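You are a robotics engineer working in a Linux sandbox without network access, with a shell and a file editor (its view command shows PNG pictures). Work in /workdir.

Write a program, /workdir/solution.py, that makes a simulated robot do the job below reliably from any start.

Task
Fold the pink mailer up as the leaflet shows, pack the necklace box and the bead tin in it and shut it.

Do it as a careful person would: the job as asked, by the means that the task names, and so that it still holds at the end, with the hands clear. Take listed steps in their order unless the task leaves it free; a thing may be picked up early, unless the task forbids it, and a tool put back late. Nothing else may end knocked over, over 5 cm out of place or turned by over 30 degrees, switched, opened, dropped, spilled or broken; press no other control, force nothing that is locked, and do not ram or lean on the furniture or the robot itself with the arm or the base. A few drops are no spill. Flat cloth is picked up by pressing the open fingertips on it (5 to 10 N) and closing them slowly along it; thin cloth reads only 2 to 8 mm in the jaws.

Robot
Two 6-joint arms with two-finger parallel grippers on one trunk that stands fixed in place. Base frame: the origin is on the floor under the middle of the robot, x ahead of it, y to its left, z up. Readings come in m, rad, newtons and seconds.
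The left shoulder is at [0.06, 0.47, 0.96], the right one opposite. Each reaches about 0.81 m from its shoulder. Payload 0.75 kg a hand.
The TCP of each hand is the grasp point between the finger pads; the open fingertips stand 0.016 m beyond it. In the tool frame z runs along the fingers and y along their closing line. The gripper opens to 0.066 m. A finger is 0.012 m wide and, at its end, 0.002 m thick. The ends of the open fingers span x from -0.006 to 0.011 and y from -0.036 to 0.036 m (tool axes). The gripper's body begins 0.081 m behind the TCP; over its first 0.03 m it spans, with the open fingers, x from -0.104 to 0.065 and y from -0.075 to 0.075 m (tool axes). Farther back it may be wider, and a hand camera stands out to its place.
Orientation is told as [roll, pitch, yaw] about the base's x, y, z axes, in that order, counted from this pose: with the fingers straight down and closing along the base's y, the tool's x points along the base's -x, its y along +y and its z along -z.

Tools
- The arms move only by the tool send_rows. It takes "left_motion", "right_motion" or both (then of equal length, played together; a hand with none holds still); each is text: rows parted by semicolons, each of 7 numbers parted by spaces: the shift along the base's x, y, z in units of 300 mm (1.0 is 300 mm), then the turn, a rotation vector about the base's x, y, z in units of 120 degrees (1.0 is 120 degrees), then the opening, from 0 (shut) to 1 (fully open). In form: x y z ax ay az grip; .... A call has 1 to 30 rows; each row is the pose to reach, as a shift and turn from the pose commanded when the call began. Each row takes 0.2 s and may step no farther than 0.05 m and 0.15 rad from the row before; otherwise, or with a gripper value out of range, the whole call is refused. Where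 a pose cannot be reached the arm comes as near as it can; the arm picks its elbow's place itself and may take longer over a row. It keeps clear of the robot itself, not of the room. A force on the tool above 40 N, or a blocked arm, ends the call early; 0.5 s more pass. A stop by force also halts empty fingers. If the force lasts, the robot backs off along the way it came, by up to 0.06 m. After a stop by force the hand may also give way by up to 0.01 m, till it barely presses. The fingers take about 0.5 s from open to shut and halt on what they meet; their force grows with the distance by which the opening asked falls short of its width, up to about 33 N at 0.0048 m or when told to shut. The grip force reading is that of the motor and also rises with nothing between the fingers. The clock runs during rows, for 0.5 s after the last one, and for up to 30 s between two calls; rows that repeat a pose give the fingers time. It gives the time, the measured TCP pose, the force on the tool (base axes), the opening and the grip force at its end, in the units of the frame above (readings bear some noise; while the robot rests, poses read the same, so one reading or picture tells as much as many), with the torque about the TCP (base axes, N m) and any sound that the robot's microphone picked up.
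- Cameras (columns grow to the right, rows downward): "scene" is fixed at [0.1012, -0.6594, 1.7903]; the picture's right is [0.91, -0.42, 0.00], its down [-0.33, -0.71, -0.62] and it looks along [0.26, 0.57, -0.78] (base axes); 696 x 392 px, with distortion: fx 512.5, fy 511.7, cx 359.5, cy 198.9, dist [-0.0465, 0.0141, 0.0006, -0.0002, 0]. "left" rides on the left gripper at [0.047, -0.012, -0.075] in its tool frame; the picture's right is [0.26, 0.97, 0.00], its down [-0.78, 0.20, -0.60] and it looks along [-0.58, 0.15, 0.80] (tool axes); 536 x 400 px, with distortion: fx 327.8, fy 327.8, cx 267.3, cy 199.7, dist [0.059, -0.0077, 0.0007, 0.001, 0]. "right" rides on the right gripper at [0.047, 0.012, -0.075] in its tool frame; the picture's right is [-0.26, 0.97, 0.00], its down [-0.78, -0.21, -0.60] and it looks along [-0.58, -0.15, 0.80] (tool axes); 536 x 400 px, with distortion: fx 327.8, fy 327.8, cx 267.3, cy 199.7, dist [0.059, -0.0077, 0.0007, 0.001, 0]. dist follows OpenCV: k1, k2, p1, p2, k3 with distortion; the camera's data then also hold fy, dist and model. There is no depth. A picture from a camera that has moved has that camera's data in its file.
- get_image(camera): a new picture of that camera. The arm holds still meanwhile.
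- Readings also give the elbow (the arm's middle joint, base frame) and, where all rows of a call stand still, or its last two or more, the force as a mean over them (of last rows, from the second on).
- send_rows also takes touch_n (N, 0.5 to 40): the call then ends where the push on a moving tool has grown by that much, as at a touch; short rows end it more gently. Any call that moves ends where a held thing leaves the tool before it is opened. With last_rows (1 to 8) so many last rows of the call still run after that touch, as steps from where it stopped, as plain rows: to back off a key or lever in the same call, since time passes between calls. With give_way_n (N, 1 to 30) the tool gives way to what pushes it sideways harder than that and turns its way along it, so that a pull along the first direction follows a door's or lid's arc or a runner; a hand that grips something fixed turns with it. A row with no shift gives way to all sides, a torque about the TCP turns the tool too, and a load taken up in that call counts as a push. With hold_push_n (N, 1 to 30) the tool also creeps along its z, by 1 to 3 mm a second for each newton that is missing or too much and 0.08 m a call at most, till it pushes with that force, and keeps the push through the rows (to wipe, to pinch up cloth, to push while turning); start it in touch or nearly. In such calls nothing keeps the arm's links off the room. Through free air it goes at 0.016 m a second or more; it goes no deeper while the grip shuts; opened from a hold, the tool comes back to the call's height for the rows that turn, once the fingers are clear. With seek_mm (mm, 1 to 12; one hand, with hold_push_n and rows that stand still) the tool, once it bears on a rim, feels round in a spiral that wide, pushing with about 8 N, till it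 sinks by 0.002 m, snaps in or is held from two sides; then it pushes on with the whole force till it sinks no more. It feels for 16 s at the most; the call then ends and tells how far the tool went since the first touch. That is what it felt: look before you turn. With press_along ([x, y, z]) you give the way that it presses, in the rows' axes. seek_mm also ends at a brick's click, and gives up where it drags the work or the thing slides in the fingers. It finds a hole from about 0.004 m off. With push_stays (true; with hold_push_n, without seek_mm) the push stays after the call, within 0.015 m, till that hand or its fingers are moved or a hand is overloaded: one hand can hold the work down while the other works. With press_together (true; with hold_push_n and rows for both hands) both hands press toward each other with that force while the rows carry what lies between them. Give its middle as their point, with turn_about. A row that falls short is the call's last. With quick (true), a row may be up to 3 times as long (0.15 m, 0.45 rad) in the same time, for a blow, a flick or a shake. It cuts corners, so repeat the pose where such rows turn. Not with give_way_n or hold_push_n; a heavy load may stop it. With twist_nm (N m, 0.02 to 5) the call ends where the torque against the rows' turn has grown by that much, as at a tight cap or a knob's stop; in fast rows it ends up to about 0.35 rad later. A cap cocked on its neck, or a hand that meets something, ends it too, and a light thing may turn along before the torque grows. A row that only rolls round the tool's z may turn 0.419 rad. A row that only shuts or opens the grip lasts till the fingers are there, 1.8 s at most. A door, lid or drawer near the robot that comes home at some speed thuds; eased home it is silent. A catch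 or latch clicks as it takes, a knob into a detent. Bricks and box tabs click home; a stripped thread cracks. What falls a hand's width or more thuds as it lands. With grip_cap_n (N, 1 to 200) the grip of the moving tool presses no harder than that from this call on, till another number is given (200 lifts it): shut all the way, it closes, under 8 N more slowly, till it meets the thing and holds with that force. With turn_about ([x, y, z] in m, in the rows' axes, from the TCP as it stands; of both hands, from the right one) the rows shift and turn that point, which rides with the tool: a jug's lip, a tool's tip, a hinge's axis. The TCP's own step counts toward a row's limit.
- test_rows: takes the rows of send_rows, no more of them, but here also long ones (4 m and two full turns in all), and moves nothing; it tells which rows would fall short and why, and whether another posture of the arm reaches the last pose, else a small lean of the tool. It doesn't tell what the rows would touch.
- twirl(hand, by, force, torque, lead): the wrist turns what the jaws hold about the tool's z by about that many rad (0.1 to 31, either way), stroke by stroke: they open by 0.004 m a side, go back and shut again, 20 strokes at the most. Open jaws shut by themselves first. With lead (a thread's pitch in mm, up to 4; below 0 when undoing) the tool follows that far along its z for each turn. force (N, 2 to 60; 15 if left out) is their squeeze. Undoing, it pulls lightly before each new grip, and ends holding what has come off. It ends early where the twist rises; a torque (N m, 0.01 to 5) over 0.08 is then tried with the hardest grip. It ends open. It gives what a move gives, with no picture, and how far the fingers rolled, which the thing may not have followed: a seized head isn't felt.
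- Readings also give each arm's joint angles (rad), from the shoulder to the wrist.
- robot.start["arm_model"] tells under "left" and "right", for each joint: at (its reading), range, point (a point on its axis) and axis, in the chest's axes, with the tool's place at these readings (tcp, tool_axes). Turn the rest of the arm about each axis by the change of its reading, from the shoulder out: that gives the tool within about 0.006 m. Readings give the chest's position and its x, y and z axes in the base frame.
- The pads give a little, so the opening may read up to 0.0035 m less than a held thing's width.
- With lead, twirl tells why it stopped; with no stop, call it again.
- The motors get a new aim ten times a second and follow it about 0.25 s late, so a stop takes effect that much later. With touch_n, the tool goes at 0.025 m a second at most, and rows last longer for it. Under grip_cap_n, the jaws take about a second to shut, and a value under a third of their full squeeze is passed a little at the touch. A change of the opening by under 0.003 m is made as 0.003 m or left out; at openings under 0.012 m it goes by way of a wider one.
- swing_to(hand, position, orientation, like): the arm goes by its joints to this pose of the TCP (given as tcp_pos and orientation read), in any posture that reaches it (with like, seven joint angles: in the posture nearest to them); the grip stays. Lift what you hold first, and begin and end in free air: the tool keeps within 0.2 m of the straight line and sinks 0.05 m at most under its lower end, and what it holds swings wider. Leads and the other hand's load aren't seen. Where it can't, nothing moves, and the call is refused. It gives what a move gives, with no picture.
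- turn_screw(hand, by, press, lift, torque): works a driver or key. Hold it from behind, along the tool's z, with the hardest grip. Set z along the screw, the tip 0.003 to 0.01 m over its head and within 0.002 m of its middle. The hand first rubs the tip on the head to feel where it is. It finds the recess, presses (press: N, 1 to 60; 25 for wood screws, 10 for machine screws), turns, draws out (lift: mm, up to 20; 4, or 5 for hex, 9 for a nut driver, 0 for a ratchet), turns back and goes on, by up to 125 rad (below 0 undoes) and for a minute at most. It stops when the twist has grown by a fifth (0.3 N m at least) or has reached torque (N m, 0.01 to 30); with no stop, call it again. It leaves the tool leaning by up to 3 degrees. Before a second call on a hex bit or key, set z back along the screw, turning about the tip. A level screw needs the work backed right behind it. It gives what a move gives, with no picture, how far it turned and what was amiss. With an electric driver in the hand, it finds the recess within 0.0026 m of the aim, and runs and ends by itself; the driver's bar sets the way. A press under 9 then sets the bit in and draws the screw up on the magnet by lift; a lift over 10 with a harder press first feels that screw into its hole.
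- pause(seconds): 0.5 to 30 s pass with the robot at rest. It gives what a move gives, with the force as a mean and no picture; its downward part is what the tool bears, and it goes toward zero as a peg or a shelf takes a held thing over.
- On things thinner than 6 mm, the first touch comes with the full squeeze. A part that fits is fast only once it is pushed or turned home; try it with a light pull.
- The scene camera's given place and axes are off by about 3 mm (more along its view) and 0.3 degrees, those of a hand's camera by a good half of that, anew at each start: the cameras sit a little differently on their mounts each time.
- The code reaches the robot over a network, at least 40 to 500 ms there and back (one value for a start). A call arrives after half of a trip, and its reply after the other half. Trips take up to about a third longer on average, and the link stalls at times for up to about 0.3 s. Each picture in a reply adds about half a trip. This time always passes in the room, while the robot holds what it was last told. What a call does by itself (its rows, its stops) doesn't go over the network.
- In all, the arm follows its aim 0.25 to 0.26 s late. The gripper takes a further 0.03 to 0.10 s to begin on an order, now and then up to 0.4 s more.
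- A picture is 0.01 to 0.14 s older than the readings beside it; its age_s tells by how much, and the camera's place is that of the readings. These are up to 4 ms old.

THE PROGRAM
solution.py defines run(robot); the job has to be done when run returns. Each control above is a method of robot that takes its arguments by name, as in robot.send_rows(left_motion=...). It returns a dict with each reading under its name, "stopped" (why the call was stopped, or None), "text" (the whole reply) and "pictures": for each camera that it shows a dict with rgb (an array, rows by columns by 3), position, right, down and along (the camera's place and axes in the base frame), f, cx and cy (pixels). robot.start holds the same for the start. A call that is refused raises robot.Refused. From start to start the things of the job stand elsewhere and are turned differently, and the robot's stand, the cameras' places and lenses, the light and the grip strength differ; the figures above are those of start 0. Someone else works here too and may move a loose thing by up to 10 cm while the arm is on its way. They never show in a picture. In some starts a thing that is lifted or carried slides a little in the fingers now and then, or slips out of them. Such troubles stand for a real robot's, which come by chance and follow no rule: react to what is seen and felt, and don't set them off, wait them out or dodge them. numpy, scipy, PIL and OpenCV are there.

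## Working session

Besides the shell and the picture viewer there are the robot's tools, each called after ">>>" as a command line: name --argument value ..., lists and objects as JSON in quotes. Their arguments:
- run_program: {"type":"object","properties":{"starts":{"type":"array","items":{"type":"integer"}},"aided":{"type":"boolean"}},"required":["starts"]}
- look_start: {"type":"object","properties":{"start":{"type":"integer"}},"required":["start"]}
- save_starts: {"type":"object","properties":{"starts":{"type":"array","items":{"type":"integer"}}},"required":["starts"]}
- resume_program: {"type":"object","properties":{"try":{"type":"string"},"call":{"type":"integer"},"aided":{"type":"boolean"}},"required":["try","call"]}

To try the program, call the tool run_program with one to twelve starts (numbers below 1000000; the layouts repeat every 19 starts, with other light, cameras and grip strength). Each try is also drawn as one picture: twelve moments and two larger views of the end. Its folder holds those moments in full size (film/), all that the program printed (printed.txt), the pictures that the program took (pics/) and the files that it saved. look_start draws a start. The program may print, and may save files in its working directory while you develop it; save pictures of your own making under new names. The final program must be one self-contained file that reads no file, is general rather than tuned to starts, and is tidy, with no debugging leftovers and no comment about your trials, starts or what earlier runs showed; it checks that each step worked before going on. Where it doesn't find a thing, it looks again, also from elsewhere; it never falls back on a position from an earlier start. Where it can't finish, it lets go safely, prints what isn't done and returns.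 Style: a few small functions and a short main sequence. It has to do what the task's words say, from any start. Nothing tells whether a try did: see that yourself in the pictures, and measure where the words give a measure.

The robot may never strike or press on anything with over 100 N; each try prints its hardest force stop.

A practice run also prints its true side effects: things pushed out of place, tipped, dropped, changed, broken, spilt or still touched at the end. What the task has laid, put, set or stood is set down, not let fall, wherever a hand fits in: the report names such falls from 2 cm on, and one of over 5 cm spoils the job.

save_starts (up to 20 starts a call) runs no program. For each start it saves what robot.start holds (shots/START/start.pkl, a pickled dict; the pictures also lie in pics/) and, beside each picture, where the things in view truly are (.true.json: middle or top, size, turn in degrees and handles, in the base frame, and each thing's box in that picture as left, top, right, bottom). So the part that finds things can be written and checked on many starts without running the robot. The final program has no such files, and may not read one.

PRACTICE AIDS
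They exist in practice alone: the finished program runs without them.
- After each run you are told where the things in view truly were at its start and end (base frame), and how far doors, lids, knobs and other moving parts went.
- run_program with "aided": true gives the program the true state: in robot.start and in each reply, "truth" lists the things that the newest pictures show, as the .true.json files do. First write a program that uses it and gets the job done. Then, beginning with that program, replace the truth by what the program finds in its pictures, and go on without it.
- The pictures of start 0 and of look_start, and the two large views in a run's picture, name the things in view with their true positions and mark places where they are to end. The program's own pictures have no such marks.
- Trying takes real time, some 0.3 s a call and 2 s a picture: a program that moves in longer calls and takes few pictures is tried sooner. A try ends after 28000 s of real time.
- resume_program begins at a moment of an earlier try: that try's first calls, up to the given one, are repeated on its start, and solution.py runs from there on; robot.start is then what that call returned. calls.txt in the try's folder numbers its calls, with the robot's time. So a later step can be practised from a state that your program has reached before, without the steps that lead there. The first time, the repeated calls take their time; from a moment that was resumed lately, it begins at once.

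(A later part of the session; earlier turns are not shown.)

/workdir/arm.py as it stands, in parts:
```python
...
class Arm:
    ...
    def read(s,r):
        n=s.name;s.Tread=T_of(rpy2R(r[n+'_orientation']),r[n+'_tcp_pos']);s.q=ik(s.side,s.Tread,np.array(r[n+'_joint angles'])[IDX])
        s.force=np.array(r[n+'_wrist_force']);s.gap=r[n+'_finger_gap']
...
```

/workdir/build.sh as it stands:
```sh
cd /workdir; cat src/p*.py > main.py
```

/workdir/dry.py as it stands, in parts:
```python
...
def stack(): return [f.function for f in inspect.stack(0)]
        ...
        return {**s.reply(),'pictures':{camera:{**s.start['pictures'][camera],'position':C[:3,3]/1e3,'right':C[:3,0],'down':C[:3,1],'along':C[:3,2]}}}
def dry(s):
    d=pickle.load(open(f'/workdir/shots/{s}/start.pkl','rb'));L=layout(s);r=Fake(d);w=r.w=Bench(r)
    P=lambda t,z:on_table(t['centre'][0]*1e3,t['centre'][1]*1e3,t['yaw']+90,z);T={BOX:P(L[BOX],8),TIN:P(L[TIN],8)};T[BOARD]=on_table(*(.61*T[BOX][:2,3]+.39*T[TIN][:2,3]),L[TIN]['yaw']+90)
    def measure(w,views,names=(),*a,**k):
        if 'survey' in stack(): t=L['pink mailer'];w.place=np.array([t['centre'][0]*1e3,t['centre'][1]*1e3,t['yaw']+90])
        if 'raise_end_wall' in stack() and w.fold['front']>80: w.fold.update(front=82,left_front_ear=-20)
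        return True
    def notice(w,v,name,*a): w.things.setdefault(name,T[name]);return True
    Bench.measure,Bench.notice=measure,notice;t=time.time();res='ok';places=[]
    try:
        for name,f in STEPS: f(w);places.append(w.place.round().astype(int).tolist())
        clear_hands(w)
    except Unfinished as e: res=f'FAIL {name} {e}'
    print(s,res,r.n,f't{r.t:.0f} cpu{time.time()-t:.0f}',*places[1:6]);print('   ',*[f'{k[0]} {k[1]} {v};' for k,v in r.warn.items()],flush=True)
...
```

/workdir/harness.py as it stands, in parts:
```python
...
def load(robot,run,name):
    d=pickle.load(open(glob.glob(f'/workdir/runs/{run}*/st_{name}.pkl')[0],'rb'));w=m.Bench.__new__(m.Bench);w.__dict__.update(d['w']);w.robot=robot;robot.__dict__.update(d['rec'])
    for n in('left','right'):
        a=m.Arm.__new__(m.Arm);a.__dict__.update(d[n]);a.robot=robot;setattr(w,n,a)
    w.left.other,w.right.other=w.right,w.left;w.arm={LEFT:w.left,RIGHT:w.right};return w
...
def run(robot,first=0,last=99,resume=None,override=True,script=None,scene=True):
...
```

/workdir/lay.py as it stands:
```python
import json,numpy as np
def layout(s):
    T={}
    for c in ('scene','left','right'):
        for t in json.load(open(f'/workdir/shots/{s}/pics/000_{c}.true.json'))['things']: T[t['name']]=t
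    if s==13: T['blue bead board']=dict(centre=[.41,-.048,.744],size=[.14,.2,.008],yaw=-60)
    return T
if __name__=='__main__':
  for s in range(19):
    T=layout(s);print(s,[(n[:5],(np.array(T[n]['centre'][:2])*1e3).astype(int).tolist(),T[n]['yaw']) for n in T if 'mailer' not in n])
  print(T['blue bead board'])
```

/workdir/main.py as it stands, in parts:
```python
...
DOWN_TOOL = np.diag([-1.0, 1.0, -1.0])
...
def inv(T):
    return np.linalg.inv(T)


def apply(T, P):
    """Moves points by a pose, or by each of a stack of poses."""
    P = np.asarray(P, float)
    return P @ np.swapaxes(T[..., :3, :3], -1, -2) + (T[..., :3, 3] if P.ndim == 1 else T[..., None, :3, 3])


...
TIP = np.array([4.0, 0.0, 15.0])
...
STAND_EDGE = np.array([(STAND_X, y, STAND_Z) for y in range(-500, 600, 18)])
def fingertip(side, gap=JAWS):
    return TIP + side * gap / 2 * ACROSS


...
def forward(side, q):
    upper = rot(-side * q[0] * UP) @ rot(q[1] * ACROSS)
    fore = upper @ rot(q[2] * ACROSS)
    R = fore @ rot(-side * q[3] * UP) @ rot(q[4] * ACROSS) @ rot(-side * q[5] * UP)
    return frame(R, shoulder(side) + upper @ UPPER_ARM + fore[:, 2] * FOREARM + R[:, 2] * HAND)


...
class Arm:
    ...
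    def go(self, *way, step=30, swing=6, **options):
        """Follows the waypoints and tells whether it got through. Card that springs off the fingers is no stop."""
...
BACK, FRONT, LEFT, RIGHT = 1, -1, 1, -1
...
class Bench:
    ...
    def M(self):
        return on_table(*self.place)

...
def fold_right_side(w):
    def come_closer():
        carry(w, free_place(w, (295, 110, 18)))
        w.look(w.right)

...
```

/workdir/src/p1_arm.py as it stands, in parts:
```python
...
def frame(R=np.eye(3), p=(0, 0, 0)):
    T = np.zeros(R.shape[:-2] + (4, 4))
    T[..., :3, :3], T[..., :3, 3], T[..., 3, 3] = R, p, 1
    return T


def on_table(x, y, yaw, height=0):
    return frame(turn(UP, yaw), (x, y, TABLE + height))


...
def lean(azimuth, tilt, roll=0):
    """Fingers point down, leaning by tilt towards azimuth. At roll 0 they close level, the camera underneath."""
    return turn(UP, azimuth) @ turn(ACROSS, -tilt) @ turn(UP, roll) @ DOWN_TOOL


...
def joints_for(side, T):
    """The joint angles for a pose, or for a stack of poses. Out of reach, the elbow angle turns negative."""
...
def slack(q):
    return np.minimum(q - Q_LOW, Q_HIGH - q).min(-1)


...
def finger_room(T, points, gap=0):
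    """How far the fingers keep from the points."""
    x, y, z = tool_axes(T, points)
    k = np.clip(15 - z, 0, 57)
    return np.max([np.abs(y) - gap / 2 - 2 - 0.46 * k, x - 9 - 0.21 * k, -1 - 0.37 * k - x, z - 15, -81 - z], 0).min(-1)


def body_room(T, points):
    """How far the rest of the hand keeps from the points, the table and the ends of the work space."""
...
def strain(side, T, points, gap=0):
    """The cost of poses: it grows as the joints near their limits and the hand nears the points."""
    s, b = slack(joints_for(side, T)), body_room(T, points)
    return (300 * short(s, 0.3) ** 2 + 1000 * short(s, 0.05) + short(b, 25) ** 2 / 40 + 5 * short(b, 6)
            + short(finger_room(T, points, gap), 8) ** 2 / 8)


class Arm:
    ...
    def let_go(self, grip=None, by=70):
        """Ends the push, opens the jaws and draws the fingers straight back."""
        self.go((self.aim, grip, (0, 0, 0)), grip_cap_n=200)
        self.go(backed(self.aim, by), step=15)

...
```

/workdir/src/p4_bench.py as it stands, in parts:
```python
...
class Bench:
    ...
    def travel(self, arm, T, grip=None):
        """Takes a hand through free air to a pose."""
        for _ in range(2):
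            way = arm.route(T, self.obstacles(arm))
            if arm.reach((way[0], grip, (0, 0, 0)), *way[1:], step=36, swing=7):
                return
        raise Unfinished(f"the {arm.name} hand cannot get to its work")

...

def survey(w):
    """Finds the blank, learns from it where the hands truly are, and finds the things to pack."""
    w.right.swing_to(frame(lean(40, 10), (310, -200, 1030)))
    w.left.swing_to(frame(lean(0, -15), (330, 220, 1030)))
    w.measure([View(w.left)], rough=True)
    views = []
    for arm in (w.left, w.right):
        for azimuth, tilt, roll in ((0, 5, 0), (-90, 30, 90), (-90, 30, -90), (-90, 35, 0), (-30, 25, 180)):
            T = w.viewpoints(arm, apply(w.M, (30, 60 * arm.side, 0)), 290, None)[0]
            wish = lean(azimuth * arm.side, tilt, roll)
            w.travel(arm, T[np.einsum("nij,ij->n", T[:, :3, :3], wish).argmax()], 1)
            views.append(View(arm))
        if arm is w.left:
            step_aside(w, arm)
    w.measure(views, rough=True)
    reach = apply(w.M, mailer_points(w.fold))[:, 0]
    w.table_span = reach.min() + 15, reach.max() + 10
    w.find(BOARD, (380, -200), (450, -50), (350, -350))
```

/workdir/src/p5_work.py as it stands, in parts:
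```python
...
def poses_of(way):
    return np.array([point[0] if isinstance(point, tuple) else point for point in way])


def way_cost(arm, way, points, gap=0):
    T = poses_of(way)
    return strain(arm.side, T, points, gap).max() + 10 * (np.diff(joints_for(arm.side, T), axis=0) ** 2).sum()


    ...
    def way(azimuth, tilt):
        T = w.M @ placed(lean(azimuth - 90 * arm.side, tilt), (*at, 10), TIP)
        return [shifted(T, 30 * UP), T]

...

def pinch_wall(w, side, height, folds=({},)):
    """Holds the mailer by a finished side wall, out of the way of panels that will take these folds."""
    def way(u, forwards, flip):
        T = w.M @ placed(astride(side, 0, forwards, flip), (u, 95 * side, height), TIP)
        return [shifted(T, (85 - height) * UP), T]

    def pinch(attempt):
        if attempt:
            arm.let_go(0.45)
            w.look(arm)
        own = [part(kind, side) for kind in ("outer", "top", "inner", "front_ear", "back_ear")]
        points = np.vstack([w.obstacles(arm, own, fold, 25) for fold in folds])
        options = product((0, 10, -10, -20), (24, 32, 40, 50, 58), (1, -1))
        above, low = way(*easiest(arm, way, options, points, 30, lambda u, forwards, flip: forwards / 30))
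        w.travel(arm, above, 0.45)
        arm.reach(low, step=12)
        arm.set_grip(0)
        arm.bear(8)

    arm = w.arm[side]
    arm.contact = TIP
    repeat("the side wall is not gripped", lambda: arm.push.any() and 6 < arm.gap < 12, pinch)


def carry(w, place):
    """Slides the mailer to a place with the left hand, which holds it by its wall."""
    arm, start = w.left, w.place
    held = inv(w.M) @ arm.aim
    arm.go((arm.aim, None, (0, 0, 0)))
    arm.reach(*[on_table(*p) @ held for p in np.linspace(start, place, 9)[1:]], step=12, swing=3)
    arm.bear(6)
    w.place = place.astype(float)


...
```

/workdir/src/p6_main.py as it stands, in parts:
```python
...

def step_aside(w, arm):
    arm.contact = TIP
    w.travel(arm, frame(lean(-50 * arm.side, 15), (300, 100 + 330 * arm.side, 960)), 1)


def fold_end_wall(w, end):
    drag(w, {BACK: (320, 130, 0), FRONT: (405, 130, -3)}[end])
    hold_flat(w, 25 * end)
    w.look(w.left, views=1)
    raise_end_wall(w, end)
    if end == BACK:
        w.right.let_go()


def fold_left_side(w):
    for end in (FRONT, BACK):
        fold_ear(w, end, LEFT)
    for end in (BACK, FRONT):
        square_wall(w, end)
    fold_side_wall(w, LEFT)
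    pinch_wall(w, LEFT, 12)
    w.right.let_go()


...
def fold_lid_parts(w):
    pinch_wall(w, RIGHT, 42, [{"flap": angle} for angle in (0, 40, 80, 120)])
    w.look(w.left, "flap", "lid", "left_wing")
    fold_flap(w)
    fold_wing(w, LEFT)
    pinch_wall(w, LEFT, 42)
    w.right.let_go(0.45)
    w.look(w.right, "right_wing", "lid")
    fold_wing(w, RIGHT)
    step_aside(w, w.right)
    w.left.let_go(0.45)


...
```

```bash
cd /workdir; python3 - <<'E'
p=open('src/p6_main.py').read()
a=p.index('def step_aside');b=p.index('def fold_end_wall')
p=p[:a]+p[b:]
p=p.replace('''    pinch_wall(w, LEFT, 42)
    w.right.let_go(0.45)
''','''    w.right.let_go(0.45)
    step_aside(w, w.right)
    pinch_wall(w, LEFT, 42)
''')
open('src/p6_main.py','w').write(p)
p=open('src/p4_bench.py').read()
p=p.replace('''def survey(w):''','''def step_aside(w, arm):
    arm.contact = TIP
    w.travel(arm, frame(lean(-50 * arm.side, 15), (300, 100 + 330 * arm.side, 960)), 1)


def survey(w):''')
open('src/p4_bench.py','w').write(p)
p=open('src/p5_work.py').read()
p=p.replace('''    arm, start = w.left, w.place
''','''    step_aside(w, w.right)
    arm, start = w.left, w.place
''')
open('src/p5_work.py','w').write(p)
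E
sh build.sh; export OMP_NUM_THREADS=1 OPENBLAS_NUM_THREADS=1; (python3 dry.py 13 12 11 17 1 > v/d1.txt 2>&1 &) ; timeout 560 python3 dry.py 15 0 2 16 9 > v/d2.txt 2>&1; sleep 15; cat v/d1.txt v/d2.txt
```

```text
13 ok 480 t1274 cpu60 [300, 250, 0] [375, 290, -3] [375, 290, -3] [275, 130, 18] [310, 115, 22]
    l body raise_end_wall/travel -7.33; l travel raise_end_wall/travel -7.33; l body raise_end_wall -15.57; l slack q4 fold_side_wall/roll_in -0.02; l body carry -76.08; r body fold_ear/sweep_ear -7.78; r slack q1 fold_ear/sweep_ear -0.02; l body fold_side_wall/roll_in/carry -77.43; l body  -53.57; r travel pack/pack_once/travel -2.45; r body pack/pack_once 1.62; l travel pinch_wall/travel 2.56; l body pinch_wall -4.84; l body shut_lid -4.22;
12 ok 483 t1267 cpu54 [320, 200, 0] [425, 170, -3] [425, 170, -3] [295, 110, 18] [320, 85, 22]
    l slack q4 fold_ear/travel -0.0; l body carry -37.38; r body fold_ear/sweep_ear 1.52; l body fold_side_wall/roll_in/carry -36.99; r travel fold_side_wall/roll_in/travel 1.11; l body  -33.94; l body pinch_wall -7.4; l body shut_lid -2.85;
11 ok 484 t1262 cpu46 [310, 190, 0] [415, 170, -3] [415, 170, -3] [315, 110, 18] [320, 85, 22]
    l slack q4 fold_ear/sweep_ear/look -0.0; l slack q4 fold_ear/travel -0.0; l slack q5 pinch_wall/travel -0.0; l body carry -35.49; l body fold_side_wall/roll_in/carry -36.13; r travel fold_side_wall/roll_in/travel 1.0; l body  -33.96; l body pinch_wall -7.39; l slack q4 shut_lid/travel -0.0; l body shut_lid -2.82;
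17 ok 485 t1277 cpu50 [300, 180, 0] [375, 200, -3] [375, 200, -3] [295, 110, 18] [320, 85, 22]
    l body raise_end_wall/travel -8.03; l travel raise_end_wall/travel -8.03; l body raise_end_wall -16.15; l body carry -37.32; r slack q4 fold_ear/sweep_ear/travel -0.0; l body fold_side_wall/roll_in/carry -36.73; r travel fold_side_wall/roll_in/travel 1.04; l body  -25.76; l body pinch_wall -7.39; l body shut_lid -2.81;
1 ok 486 t1282 cpu46 [300, 160, 0] [405, 230, -3] [405, 230, -3] [295, 110, 18] [320, 85, 22]
    l slack q5 raise_end_wall/travel -0.0; l body raise_end_wall 2.66; l body carry -34.98; r body fold_ear/sweep_ear -21.01; l body fold_side_wall/roll_in/carry -36.17; r travel fold_side_wall/roll_in/travel 1.1; l body  -25.76; r travel pack/pack_once/travel -1.03; r body pack/pack_once 2.43; l body pinch_wall -7.41; l body shut_lid -2.84;
15 ok 482 t1250 cpu56 [320, 130, 0] [405, 160, -3] [405, 160, -3] [305, 110, 18] [320, 85, 22]
    l slack q5 raise_end_wall/travel -0.0; l body raise_end_wall 1.21; l slack q5 pinch_wall/travel -0.0; l body carry -35.49; l body fold_side_wall/roll_in/carry -36.14; r travel fold_side_wall/roll_in/travel 1.03; l body  -33.95; l body pinch_wall -7.38; l slack q4 shut_lid/travel -0.0; l body shut_lid -2.78;
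0 ok 464 t1200 cpu61 [320, 130, 0] [405, 130, -3] [405, 130, -3] [300, 130, 12] [320, 85, 22]
    l slack q5 raise_end_wall/travel -0.0; l body raise_end_wall 2.1; l slack q5 pinch_wall/travel -0.0; l body carry -36.7; l body  -33.94; l body pinch_wall -7.39; l body shut_lid -2.81;
2 ok 477 t1261 cpu46 [320, 150, 0] [405, 130, -3] [405, 130, -3] [295, 110, 18] [320, 85, 22]
    l slack q5 raise_end_wall/travel -0.0; l body raise_end_wall 2.09; l body carry -37.13; l body fold_side_wall/roll_in/carry -36.4; r travel fold_side_wall/roll_in/travel 1.07; l body  -33.97; l body pinch_wall -7.38; l body shut_lid -2.78;
16 ok 461 t1207 cpu45 [320, 130, 0] [405, 130, -3] [405, 130, -3] [300, 130, 12] [320, 85, 22]
    l slack q5 raise_end_wall/travel -0.0; l body raise_end_wall 2.1; l body carry -36.72; l body  -33.97; l body pinch_wall -7.4; l slack q4 shut_lid/travel -0.0; l body shut_lid -2.8;
9 ok 467 t1224 cpu44 [320, 130, 0] [405, 140, -3] [405, 140, -3] [300, 140, 12] [320, 85, 22]
    l slack q5 raise_end_wall/travel -0.0; l body raise_end_wall 2.73; l slack q5 fold_side_wall/press_top/travel -0.0; l slack q5 pinch_wall/travel -0.0; l body carry -36.83; r slack q4 fold_side_wall/press_top/travel -0.0; l body  -33.96; l body pinch_wall -7.4; l body shut_lid -2.82;
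```

```bash
cd /workdir; grep -h "^pinch" runs/05[0-5]*/printed.txt | head -20; python3 - <<'E'
p=open('src/p5_work.py').read()
p=p.replace('''def pinch_wall(w, side, height, folds=({},)):
    """Holds the mailer by a finished side wall, out of the way of panels that will take these folds."""''','''def pinch_wall(w, side, height, folds=({},), places=()):
    """Holds the mailer by a finished side wall, with room for the folds and places that are to come."""''')
p=p.replace('''    def pinch(attempt):
''','''    def dislike(u, forwards, flip):
        held = inv(w.M) @ way(u, forwards, flip)[1]
        return forwards / 30 + sum(strain(side, on_table(*place) @ held, STAND_EDGE) for place in places)

    def pinch(attempt):
''')
p=p.replace('''        options = product((0, 10, -10, -20), (24, 32, 40, 50, 58), (1, -1))
        above, low = way(*easiest(arm, way, options, points, 30, lambda u, forwards, flip: forwards / 30))
''','''        options = product((0, 10, -10, -20), (16, 24, 32, 40, 50, 58), (1, -1))
        above, low = way(*easiest(arm, way, options, points, 30, dislike))
''')
open('src/p5_work.py','w').write(p)
p=open('src/p6_main.py').read()
p=p.replace("pinch_wall(w, LEFT, 12)","pinch_wall(w, LEFT, 12, places=[(295, 110, 18)])")
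open('src/p6_main.py','w').write(p)
p=open('dry.py').read()
p=p.replace("def dry(s):",'''if os.environ.get('V'):
    ez=m.easiest
    def easiest(arm,make_way,options,points,gap=0,dislike=lambda *o:0):
        o=ez(arm,make_way,options,points,gap,dislike);T=poses_of(make_way(*o))
        print('  ',[f for f in stack() if f in m.__dict__][1],arm.name,o,'cost %.0f+%.0f slack %.2f body %.0f stand %.0f finger %.0f'%(way_cost(arm,make_way(*o),points,gap),dislike(*o),slack(joints_for(arm.side,T)).min(),body_room(T,points).min(),body_room(T,STAND_EDGE).min(),finger_room(T,points,gap).min()));return o
    m.easiest=easiest
def dry(s):''')
open('dry.py','w').write(p)
E
sh build.sh; V=1 python3 dry.py 10
```

```text
pinch (-15, 30, 1) 3
pinched #433 [-14.8 -96.2  42.4] e [0. 0. 0.] M321,85,22,0 front:89 outerR:90 fearR:90 topR:81 innerR:100 back:89 bearR:90? fearL:90 outerL:90? bearL:90? topL:81 innerL:98 
pinch (-25, 20, -1) 22
pinched #484 [-24.9  94.8  41.6] e [-1.  0.  0.] M317,85,22,0 front:90 outerR:90 fearR:90 topR:81 innerR:99 back:89 bearR:90? fearL:90 outerL:90 bearL:90? topL:81 innerL:99 wingL:93 tuck:88? 
pinch (-25, 20, -1) 41
pinched #485 [-25.   94.4  42.8] e [-1.  1. -0.] M316,86,22,0 front:90 outerR:90 fearR:90? topR:81 innerR:99? back:89 bearR:90? fearL:90? outerL:90 bearL:90? topL:81 innerL:99 wingL:93 tuck:87 
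pinch (-25, 20, -1) 41
pinched #485 [-24.5  94.6  42.1] e [-0.  0. -0.] M317,85,22,0 front:90 outerR:90 fearR:90 topR:81 innerR:99 back:89 bearR:90? fearL:90? outerL:90 bearL:90? topL:82 innerL:99 wingL:93 tuck:88? 
pinch (-5, 50, -1) 6
pinched #444 [ -5.5 -96.8  41.4] e [-1.  1. -0.] M319,84,23,0 front:90 outerR:90 fearR:90? topR:82 innerR:99? back:89 bearR:90? fearL:90? outerL:90 bearL:90? topL:81 innerL:98 
pinch (-25, 20, -1) 42
pinched #505 [-26.   94.6  44.8] e [-2. -2. -0.] M320,83,23,0 front:90 outerR:90 fearR:90? topR:82 innerR:99? back:90 bearR:90? fearL:90? outerL:90 bearL:90? topL:82 innerL:98 wingL:98 tuck:85 
pinch (-5, 50, -1) 6
pinched #445 [ -1.4 -97.   41.8] e [ 0.  1. -0.] M316,83,23,0 front:90 outerR:90 fearR:90? topR:92 innerR:99? back:90 bearR:90? fearL:90? outerL:90 bearL:90? topL:81 innerL:98 
pinch (-25, 20, -1) 42
pinched #507 [-26.1  94.9  42.6] e [-2.  1. -0.] M312,85,23,0 front:90 outerR:90 fearR:90? topR:93 innerR:99? back:90 bearR:90? fearL:90? outerL:90 bearL:90? topL:89 innerL:92 wingL:95 tuck:87 
pinch (-25, 20, -1) 42
pinched #508 [-24.6  94.4  42.4] e [ 0. -1. -0.] M313,84,23,0 front:90 outerR:90 fearR:90? topR:93 innerR:99? back:90 bearR:90? fearL:90? outerL:90 bearL:90? topL:81 innerL:99 wingL:95 tuck:87 
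   press_on left (-15, 20) cost 0+0 slack 0.42 body 32 stand 32 finger 213
   press_on right (15, 30) cost 0+0 slack 0.52 body 51 stand 51 finger 378
   pry left (1,) cost 0+0 slack 0.56 body 113 stand 113 finger 263
   press_on left (0, 20) cost 3+0 slack 0.30 body 14 stand 40 finger 27
   press_on right (15, 30) cost 0+0 slack 0.49 body 35 stand 51 finger 44
   pry left (1,) cost 0+0 slack 0.46 body 37 stand 87 finger 119
   pry left (1,) cost 0+0 slack 0.64 body 27 stand 112 finger 40
   roll_in left (24, 1) cost 29+0 slack 0.14 body 8 stand 36 finger 47
   roll_in left (24, 1) cost 28+0 slack 0.14 body 8 stand 60 finger 47
   press_top left (-15, 15, -1) cost 1+0 slack 0.28 body 30 stand 75 finger 67
   repeat left (0, 24, 1) cost 10+110 slack 0.27 body 8 stand 63 finger 20
   pry right (-1,) cost 0+0 slack 0.59 body 27 stand 86 finger 40
   roll_in right (28, -1) cost 21+0 slack 0.30 body 15 stand 18 finger 44
   roll_in right (28, -1) cost 20+0 slack 0.30 body 15 stand 18 finger 44
   press_top right (-15, 15, -1) cost 8+0 slack 0.26 body 8 stand 44 finger 66
   pack_once right (0, 0, 14, 180) cost 22+1 slack 0.20 body 16 stand 18 finger 5
   pack_once right (0, 0, 14, 180) cost 22+1 slack 0.20 body 16 stand 18 finger 5
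   pack_once right (300, 20, 20, 180) cost 33+1 slack 0.10 body 10 stand 10 finger 1
   pack_once right (300, 20, 20, 180) cost 33+1 slack 0.10 body 10 stand 10 finger 1
   repeat right (0, 50, -1) cost 2+2 slack 0.49 body 16 stand 31 finger 7
   swing_by_grip left (0, -1) cost 15+0 slack 0.43 body 48 stand 48 finger 53
   swing_by_grip left (195, 55, 1) cost 45+0 slack 0.21 body 33 stand 66 finger -1
   repeat left (75, 180) cost 1+-25 slack 0.41 body 19 stand 19 finger 24
   repeat left (-20, 16, -1) cost 55+1 slack 0.64 body -1 stand 11 finger 19
   swing_by_grip right (195, 55, -1) cost 20+0 slack 0.37 body 33 stand 110 finger -1
   repeat right (65, 0) cost 1+-22 slack 0.24 body 38 stand 77 finger 22
   repeat left (-1,) cost 138+0 slack 0.26 body -13 stand -13 finger 19
10 ok 459 t1186 cpu44 [320, 130, 0] [405, 130, -3] [405, 130, -3] [300, 130, 12] [320, 85, 22]
    l slack q5 raise_end_wall/travel -0.0; l body raise_end_wall 2.1; l body carry -5.39; l body  0.58; l travel pinch_wall/travel 0.39; l body shut_lid -2.81;
```

```bash
cd /workdir; cat > t6.py <<'E'
from main import *
import pickle,dev
np.set_printoptions(precision=1,suppress=True,linewidth=220)
for st in('f2','g0','h1'):
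    d=pickle.load(open('st/'+st,'rb'));T=d['left']['aim'];M=d['M'];L=inv(M)@T
    print(st,M[:2,3],np.degrees(np.arctan2(M[1,0],M[0,0])),apply(L,TIP),L[:3,:3].round(2).tolist(),body_room(T,STAND_EDGE),body_room(d['left']['sent'],STAND_EDGE),np.degrees(d['left']['offset']))
E
python3 t6.py; grep -h "carried" runs/04[0-9]*/printed.txt | cut -c1-200| head; grep -n -i "keep\|robot itself" runs/0*/printed.txt | cut -c1-260 | head
```

```text
f2 [298. 144.] 13.0 [ 5.8 89.8 18.7] [[-0.91, 0.02, 0.41], [0.02, 1.0, -0.01], [-0.41, 0.0, -0.91]] -2.2589865249721868 -6.568552604821775 [-1.6  0.5 -0.1  2.8  0.5  3.7]
g0 [323.  83.] 22.0 [ 99.2 225.  144.5] [[-0.13, 0.99, 0.05], [0.93, 0.14, -0.34], [-0.34, -0.0, -0.94]] 81.44835662841797 81.88426208496094 [-1.6  0.5 -0.1  2.8  0.5  3.7]
h1 [309.  84.] 23.0 [-31.3   1.5  83.7] [[-0.02, 0.74, 0.67], [1.0, 0.01, 0.01], [0.0, 0.67, -0.74]] 2.7102813720703125 13.232490831473456 [-1.6  0.5 -0.1  2.8  0.5  3.7]
carried #266 [ 3.2 96.3 18. ] e [-1.  1. -1.] M299,139,12,0 front:88 fearR:-5? back:88 bearR:-10 fearL:90 outerL:90 bearL:90 topL:81 innerL:100 {'cam-platform': 4}
carried #371 [ 4.7 95.8 17.2] e [-1.  0. -1.] M321,81,22,0 front:89 outerR:90 fearR:90? topR:81 innerR:99 back:89 bearR:90? fearL:90 outerL:90 bearL:90? topL:81 innerL:99 {'d405-lid': 4}
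carried #372 [ 4.3 96.2 17.2] e [-1.  1. -2.] M322,82,22,0 front:89 outerR:90 fearR:90? topR:81 innerR:99 back:89 bearR:90? fearL:90 outerL:90 bearL:90? topL:81 innerL:99 {'d405-lid': 4}
```

```bash
cd /workdir; sed -i 's/pinch_wall(w, LEFT, 12, places=\[(295, 110, 18)\])/pinch_wall(w, LEFT, 18, places=[(305, 110, 18)])/; s/free_place(w, (295, 110, 18))/free_place(w, (302, 110, 17))/' src/p6_main.py; sed -i 's/options = product((0, 10, -10, -20), (16, 24, 32, 40, 50, 58), (1, -1))/options = product((5, -5, -15, -25), (16, 20, 24, 32, 40, 50, 58), (1, -1))/' src/p5_work.py; sh build.sh
cat > go.sh <<'E'
# usage: sh go.sh 'kwargs' [file with a script(w)]
cd /workdir; sh build.sh
{ echo "import sys;sys.path.insert(0,'/workdir')"; echo "import harness;from harness import *"; [ -n "$2" ] && cat $2; echo "def run(robot): harness.run(robot,$1)"; } > solution.py
E
sh go.sh ''; cat solution.py
```

```text
import sys;sys.path.insert(0,'/workdir')
import harness;from harness import *
def run(robot): harness.run(robot,)
```

>>> run_program --starts '[2]' --aided true

```text
start 2: the program ran to its end; ended at 228 s after 130 calls; force stops 0; side effects: none; picture: runs/057_start2/film.png
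truly, at the start (base frame, m): pink mailer middle [0.378, 0.106, 0.741], turned -67.0 degrees; necklace box middle [0.356, -0.25, 0.758], turned -136.0 degrees; pink mailer inside top [0.382, 0.107, 0.743], turned -67.0 degrees; bead tin middle [0.289, -0.171, 0.757], turned 40.0 degrees; pink mailer front wall middle [0.293, 0.07, 0.741], turned to 0.0 degrees (shut 90.0, open 0.0); pink mailer left outer wall middle [0.328, 0.226, 0.741], turned to 0.0 degrees (shut 90.0, open 0.0); pink mailer left front ear middle [0.247, 0.184, 0.741], turned to -0.0 degrees (shut 90.0, open 0.0); pink mailer left wall top middle [0.315, 0.258, 0.741], turned to 0.0 degrees (shut 90.0, open 0.0); pink mailer back wall middle [0.464, 0.142, 0.741], turned to -0.0 degrees (shut 90.0, open 0.0); pink mailer left back ear middle [0.416, 0.254, 0.741], turned to 0.0 degrees (shut 90.0, open 0.0); pink mailer left inner wall middle [0.302, 0.29, 0.741], turned to 0.0 degrees (shut 90.0, open 0.0); blue bead board middle [0.331, -0.22, 0.744], turned -140.0 degrees; pink mailer right front ear middle [0.341, -0.042, 0.741], turned to -0.0 degrees (shut 90.0, open 0.0); pink mailer right outer wall middle [0.428, -0.014, 0.741], turned to 0.0 degrees (shut 90.0, open 0.0); pink mailer right inner wall middle [0.455, -0.078, 0.741], turned to 0.0 degrees (shut 90.0, open 0.0); pink mailer right wall top middle [0.442, -0.046, 0.741], turned to 0.0 degrees (shut 90.0, open 0.0)
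truly, at the end (base frame, m): pink mailer middle [0.321, 0.155, 0.742], turned -71.0 degrees; necklace box middle [0.356, -0.25, 0.758], turned -136.0 degrees; pink mailer inside top [0.325, 0.157, 0.743], turned -71.0 degrees; bead tin middle [0.289, -0.171, 0.757], turned 40.0 degrees; pink mailer left wall top middle [0.267, 0.311, 0.742], turned to -0.0 degrees (shut 90.0, open 0.0); pink mailer left inner wall middle [0.256, 0.344, 0.742], turned to -0.0 degrees (shut 90.0, open 0.0); pink mailer left outer wall middle [0.279, 0.278, 0.742], turned to 0.0 degrees (shut 90.0, open 0.0); pink mailer left back ear middle [0.368, 0.301, 0.742], turned to 0.0 degrees (shut 90.0, open 0.0); pink mailer left front ear middle [0.194, 0.242, 0.742], turned to 0.0 degrees (shut 90.0, open 0.0); pink mailer left lid wing middle [0.461, 0.32, 0.742], turned to 0.0 degrees (shut 90.0, open 0.0); pink mailer back wall middle [0.409, 0.186, 0.742], turned to -0.0 degrees (shut 90.0, open 0.0); pink mailer front wall middle [0.233, 0.125, 0.742], turned to 0.0 degrees (shut 90.0, open 0.0); blue bead board middle [0.331, -0.22, 0.744], turned -140.0 degrees; pink mailer right inner wall middle [0.385, -0.033, 0.742], turned to -0.0 degrees (shut 90.0, open 0.0); pink mailer lid middle [0.495, 0.215, 0.741], turned to 0.0 degrees (shut 90.0, open 0.0); pink mailer right wall top middle [0.374, -0.001, 0.742], turned to 0.0 degrees (shut 90.0, open 0.0)
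truly, parts that move: pink mailer front wall turns from 90 (shut) to 0 (open) degrees: 0 at the start, 0 to 0 on the way, 0 at the end; pink mailer left outer wall turns from 90 (shut) to 0 (open) degrees: 0 at the start, 0 to 0 on the way, 0 at the end; pink mailer left front ear turns from 90 (shut) to 0 (open) degrees: -0 at the start, -0 to -0 on the way, 0 at the end; pink mailer left wall top turns from 90 (shut) to 0 (open) degrees: 0 at the start, 0 to 0 on the way, -0 at the end; pink mailer back wall turns from 90 (shut) to 0 (open) degrees: -0 at the start, -0 to -0 on the way, -0 at the end; pink mailer left back ear turns from 90 (shut) to 0 (open) degrees: 0 at the start, 0 to 0 on the way, 0 at the end; pink mailer left inner wall turns from 90 (shut) to 0 (open) degrees: 0 at the start, 0 to 0 on the way, -0 at the end; pink mailer right front ear turns from 90 (shut) to 0 (open) degrees: -0 at the start, -0 to -0 on the way, 0 at the end
FAIL the back wall: the blank is not moved to its work place #129 t227 real233 fixes[3]
```

```bash
cd /workdir; cat runs/057*/dev.txt
```

```text
== stage 0 finding the things #0 t0 real0
   see #3 l1 M378,106,23 e[-5.1 -2.9 -1. ]*  
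   see #44 l10 M378,106,23 e[0.3 0.4 0.4]  
   spot #46 board True [ 331. -220.  740.] [1. 2. 0.] 2
== stage 1 the back wall #46 t99 real87
drag #46 t99 (320, 130, 0)
   see #65 l2 M340,135,21 e[-0.1  0.1  0.7]  
   see #87 l2 M327,151,20 e[-0.9  0.2  0.5]  
   see #109 l2 M321,152,19 e[ 0.2 -0.3  1.2]  
   see #129 l2 M321,155,19 e[0.3 0.3 0.5]  
== end FAIL the back wall: the blank is not moved to its work place #129 t227 real233
   peek end #130 M[321. 155.  19.] tilt0 
```

```bash
cd /workdir; cat > calls.py <<'E'
"""calls.py run a b: tool tip (true estimate) after each call"""
import sys,glob,pickle
from main import *
np.set_printoptions(precision=1,suppress=True,linewidth=220)
d=glob.glob(f'runs/{sys.argv[1]}*')[0];a,b=map(int,sys.argv[2:4]);f=open(d+'/calls.pkl','rb')
S=sorted((int(p.split('_')[-1][:-4]),p) for p in glob.glob(d+'/st_[0-9]*.pkl'));st=pickle.load(open(([p for n,p in S if n<=a] or [S[0][1]])[-1],'rb'));M=on_table(*st['rec']['place'])
while 1:
    try:n,name,kw,r=pickle.load(f)
    except EOFError:break
    if a<=n<=b:
        h='left' if 'left_motion' in kw else 'right' if 'right_motion' in kw else None
        if not h: print(n,name,kw);continue
        s=1 if h=='left' else -1;R=frame(Rotation.from_euler('xyz',r[h+'_orientation']).as_matrix()@DOWN_TOOL,np.array(r[h+'_tcp_pos'])*1e3);T=forward(s,joints_for(s,R)+st[h]['offset']);g=r[h+'_finger_gap']*1e3
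        print(n,h[0],kw[h+'_motion'].count(';')+1,apply(inv(M)@T,fingertip(1,g)),apply(inv(M)@T,fingertip(-1,g)),round(g,1),r[h+'_wrist_force'],r['stopped'] or '')
E
python3 calls.py 057 47 82; grep -h "slid\|spun" runs/0*/printed.txt | cut -c1-120
```

```text
47 l 19 [ 2.5  1.7 40. ] [-56.5   1.3  40.1] 59.0 [-5.4, 6.9, 3.4] 
48 l 1 [ 3.2 -0.1 39.7] [-55.8  -0.2  39.8] 59.0 [-5.9, 5.3, 2.7] 
49 l 1 [ 3.9 -0.8 39.8] [-55.1  -0.9  39.9] 59.0 [-6.6, 6.5, 3.1] 
50 l 1 [ 5.2 -0.7 39.5] [-53.8  -1.2  39.3] 59.0 [3.7, -4.9, -2.1] 
51 l 1 [ 4.3  2.4 10.6] [-54.7   2.2  10.5] 59.0 [-0.6, 0.0, 3.5] 
52 l 1 [ 5.6 -1.1  9.8] [-53.4  -1.4   9.7] 59.0 [-4.4, 6.2, 3.1] 
53 l 1 [5.6 0.3 8.6] [-53.4  -0.2   8.4] 59.0 [4.7, -5.5, -2.3] 
54 l 1 [3.8 1.5 7.9] [-55.2   0.9   8.3] 59.0 [0.0, -2.3, -3.2] 
55 l 4 [ 5.5 -3.6  5.5] [-53.3  -4.3   5.7] 58.8 [-8.7, 7.5, 14.2] 
56 l 2 [ 5.1 -2.2  5.8] [-53.9  -2.4   5.7] 59.0 [3.9, -4.4, 6.5] 
57 l 11 [-32.4  63.4   5.5] [-91.6  63.4   5.9] 59.2 [7.5, -6.2, 2.8] 
58 l 13 [-33.4  61.4   5.4] [-87.5  84.5   5.7] 58.8 [-5.6, 4.7, 16.4] 
59 l 2 [-33.   61.    5.6] [-87.2  84.    5.9] 58.8 [-1.8, 1.9, -2.1] 
60 l 4 [-25.7  76.6  49.3] [-80.1  99.5  49.6] 59.0 [5.4, -6.5, -5.9] 
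61 l 24 [ -6.3 226.2 180.4] [-14.2 177.5 224.2] 66.0 [8.8, -2.1, -1.8] 
62 l 1 [ -6.6 225.9 180.8] [-14.1 177.2 224.7] 66.0 [7.0, -0.8, -2.7] 
63 get_image {'camera': 'left'}
64 l 3 [ -7.1 224.9 181.7] [-14.4 176.4 225.8] 66.0 [5.6, -0.4, -0.5] 
65 get_image {'camera': 'left'}
66 l 20 [-22.2  33.3  41.4] [-78.8  49.8  41.8] 59.0 [2.4, -1.0, 3.4] 
67 l 1 [-20.7  33.9  39.3] [-77.3  50.5  39. ] 59.0 [1.6, -2.2, 2.0] 
68 l 1 [-20.3  34.6  11.3] [-77.   50.9  11. ] 59.0 [0.3, -1.0, 4.1] 
69 l 1 [-22.6  34.1   9.5] [-79.2  50.9  10. ] 59.0 [-6.4, 5.6, 4.9] 
70 l 1 [-21.4  34.    9.1] [-78.   50.5   9.5] 59.0 [-2.9, 2.5, 0.7] 
71 l 1 [-18.8  32.3   9.5] [-75.5  48.7   9. ] 59.0 [3.9, -5.3, -2.7] 
72 l 4 [-18.5  32.1   5.6] [-75.3  48.7   5.3] 59.2 [-7.0, 11.7, 23.6] 
73 l 2 [-18.6  32.    5.8] [-75.5  48.3   5.5] 59.1 [-1.3, -0.6, 11.6] 
74 l 5 [-31.5  52.9   5.7] [-88.1  69.5   5.7] 59.0 [8.5, -4.5, 6.9] 
75 l 12 [-38.6  50.3   5.8] [-85.   86.8   5.5] 59.0 [-6.2, 2.5, 15.4] 
76 l 2 [-35.4  50.4   6.3] [-81.6  87.1   5.7] 59.0 [1.5, -1.9, -2.1] 
77 l 4 [-24.8  68.3  48.1] [-71.2 104.8  48.2] 59.0 [6.2, -6.0, -6.0] 
78 l 21 [ 42.2  93.4 141.2] [-17.9  94.1 168.5] 66.0 [-10.2, 7.7, -1.2] 
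79 l 1 [ 41.7  93.1 141.1] [-18.5  93.6 168.2] 66.0 [-5.4, 4.8, 0.3] 
80 l 1 [ 38.7  93.9 139.9] [-21.2  94.3 167.7] 66.0 [-7.5, 6.4, 0.1] 
81 l 1 [ 39.5  93.3 139.1] [-20.5  93.7 166.6] 66.0 [3.9, -3.3, -2.4] 
82 get_image {'camera': 'left'}
slid #86 [-1.3  9.7  1.8] e [ 4.  3. -0.] M400,122,-2,0 back:81 bearR:-10 
spun #88 [-3.8 10.3  1.6] e [ 0.  2. -1.] M399,125,-2,0 back:80 bearR:-10 {'rail-lid': 0}
```

```bash
cd /workdir; grep -h "^push\|^hold\|^under\|^pre " runs/02[4-9]*/printed.txt runs/0[34]*/printed.txt | cut -c1-75 | awk '!s[$2]++' | head -40; python3 - <<'E'
import pickle,numpy as np
np.set_printoptions(precision=2,suppress=True,linewidth=220)
d=pickle.load(open('/workdir/runs/057_start2/st_s1.pkl','rb'))['w'];t=d['trim'];s=np.sqrt(np.diag(d['trim_cov']));k=np.tile([57.3]*6+[1]*3,2);print(t*k,s*k,sep='\n')
d=pickle.load(open('/workdir/runs/057_start2/st_129.pkl','rb'))['w'];t=d['trim'];s=np.sqrt(np.diag(d['trim_cov']));print(t*k,s*k,sep='\n')
E
```

```text
hold #27 [  25.3 -195.8    5.7] e [-2. -1. -0.] M313,112,1,0  
push #33 [ 93.2 143.8  41.8] e [ 7. -6.  9.] M312,110,1,0 bearL:0 back:0 
pre #43 [ 98.4 162.5  33.8] e [0. 0. 0.] M312,110,1,0 bearL:0 back:0 
under #44 [ 98.8 135.1  35.2] e [1. 0. 1.] M312,110,1,0 bearL:0 back:0 
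hold #23 [  26.  -194.8    5.6] e [-1. -1. -0.] M313,111,1,0  
push #37 [ 85.4 154.7  -1.8] e [ 0.  6. -0.] M313,110,1,0 bearL:0 back:0 
pre #48 [ 98.4 163.4   0.1] e [0. 1. 1.] M315,109,1,0 bearL:10 back:0 
under #49 [103.1 143.2   0.2] e [5. 8. 1.] M315,109,1,0 bearL:13 back:0 
hold #79 [ -35.  -189.     5.3] e [ 1. -1. -0.] M347,123,6,0 back:81? bearR
push #93 [-80.4 160.4  -0.9] e [-1. 10. -1.] M347,121,6,0 fearL:0 front:0 
pre #100 [-96.5 164.7  86.9] e [0. 0. 0.] M343,120,7,0 fearL:-0 front:0? 
under #101 [-96.1 165.   85.7] e [0. 0. 0.] M343,120,7,0 fearL:-0 front:0? 
hold #85 [-23.2  -1.3   2.5] e [ 2. -0.  0.] M314,120,0,0 back:85 bearR:-10
hold #98 [ -24.6 -195.6    5.7] e [ 2. -1.  0.] M401,125,-2,0 back:80 bearR
push #104 [-79.2 158.   -1.5] e [-0. 12.  2.] M400,124,-2,0 fearL:0 front:0
pre #114 [-97.6 161.1   2.4] e [ 0. -1. -0.] M399,122,-2,0 fearL:6 front:0 
under #115 [-98.8 138.7   3.4] e [-1.  1.  1.] M399,122,-2,0 fearL:17 front
hold #163 [  1.  195.8   2.1] e [ 1. -0. -1.] M406,127,-5,0 front:86? fearR
hold #183 [  1.5 195.5   2.3] e [ 2.  1. -0.] M395,127,-2,0 front:79? fearR
hold #188 [  2.6 195.1   2.8] e [ 3.  0. -0.] M393,128,-1,0 front:81? fearR
hold #187 [  2.2 195.6   2.5] e [2. 1. 0.] M394,128,-2,0 front:83? fearR:-5
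push #245 [   2.9 -231.1    0.9] e [ 3. -9.  2.] M395,128,-2,0 outerR:0 top
under #255 [  -0.6 -208.7    5.4] e [-1.  1. -1.] M398,129,-1,0 outerR:0 to
push #243 [   1.  -230.1    0.9] e [ 1. -8.  2.] M395,128,-2,0 outerR:0 top
hold #24 [  25.9 -195.5    5.4] e [ 1. -0. -0.] M315,112,1,0  
under #45 [ 97.9 139.6   3.1] e [-0.  2.  1.] M314,109,1,0 bearL:19 back:0 
push #211 [ -1.1 236.7  -1. ] e [0. 0. 0.] M353,119,10,0 outerL:0 topL:-0 i
push #215 [ -0.5 235.1  -1.9] e [-1. 13.  2.] M400,127,-3,0 outerL:0 topL:0
under #226 [  0.7 226.2   6.7] e [ 2. 12. -0.] M403,126,-4,0 outerL:-0 topL
push #213 [ -1.4 235.2  -1.8] e [-1. 13.  2.] M400,127,-3,0 outerL:0 topL:0
under #224 [  0.9 225.3   6.1] e [ 2. 11. -1.] M403,126,-4,0 outerL:-0 topL
push #318 [  -0.8 -232.1    0.9] e [ -1. -10.   2.] M399,126,-5,0 outerR:-0
under #326 [  -8.  -294.1   24.9] e [0. 0. 0.] M402,129,-4,0 outerR:-0? top
under #329 [   2.  -217.5    7.5] e [ 2. -4. -2.] M401,128,-4,0 outerR:-0 t
push #328 [   2.2 -232.1    0.6] e [  2. -10.   2.] M296,140,11,0 outerR:-0
under #339 [  -2.5 -221.1    8.3] e [ 2. -7. -2.] M298,142,13,0 outerR:-0 t
[-1.57  0.04 -0.3   3.59  1.8  -0.98 -0.17 -1.72 -0.51  0.96  0.05  0.17 -1.64 -0.94 -1.78  0.31  0.21  1.48]
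[0.19 0.26 0.36 0.16 0.2  0.27 0.63 0.65 0.94 0.18 0.3  0.46 0.19 0.28 0.35 0.66 0.83 1.18]
[-1.6   0.1  -0.38  3.65  1.83 -1.09 -0.03 -1.74 -0.37  0.94  0.05  0.17 -1.65 -0.94 -1.76  0.34  0.23  1.47]
[0.18 0.21 0.29 0.15 0.19 0.2  0.55 0.64 0.88 0.16 0.3  0.46 0.21 0.3  0.35 0.66 0.83 1.18]
```

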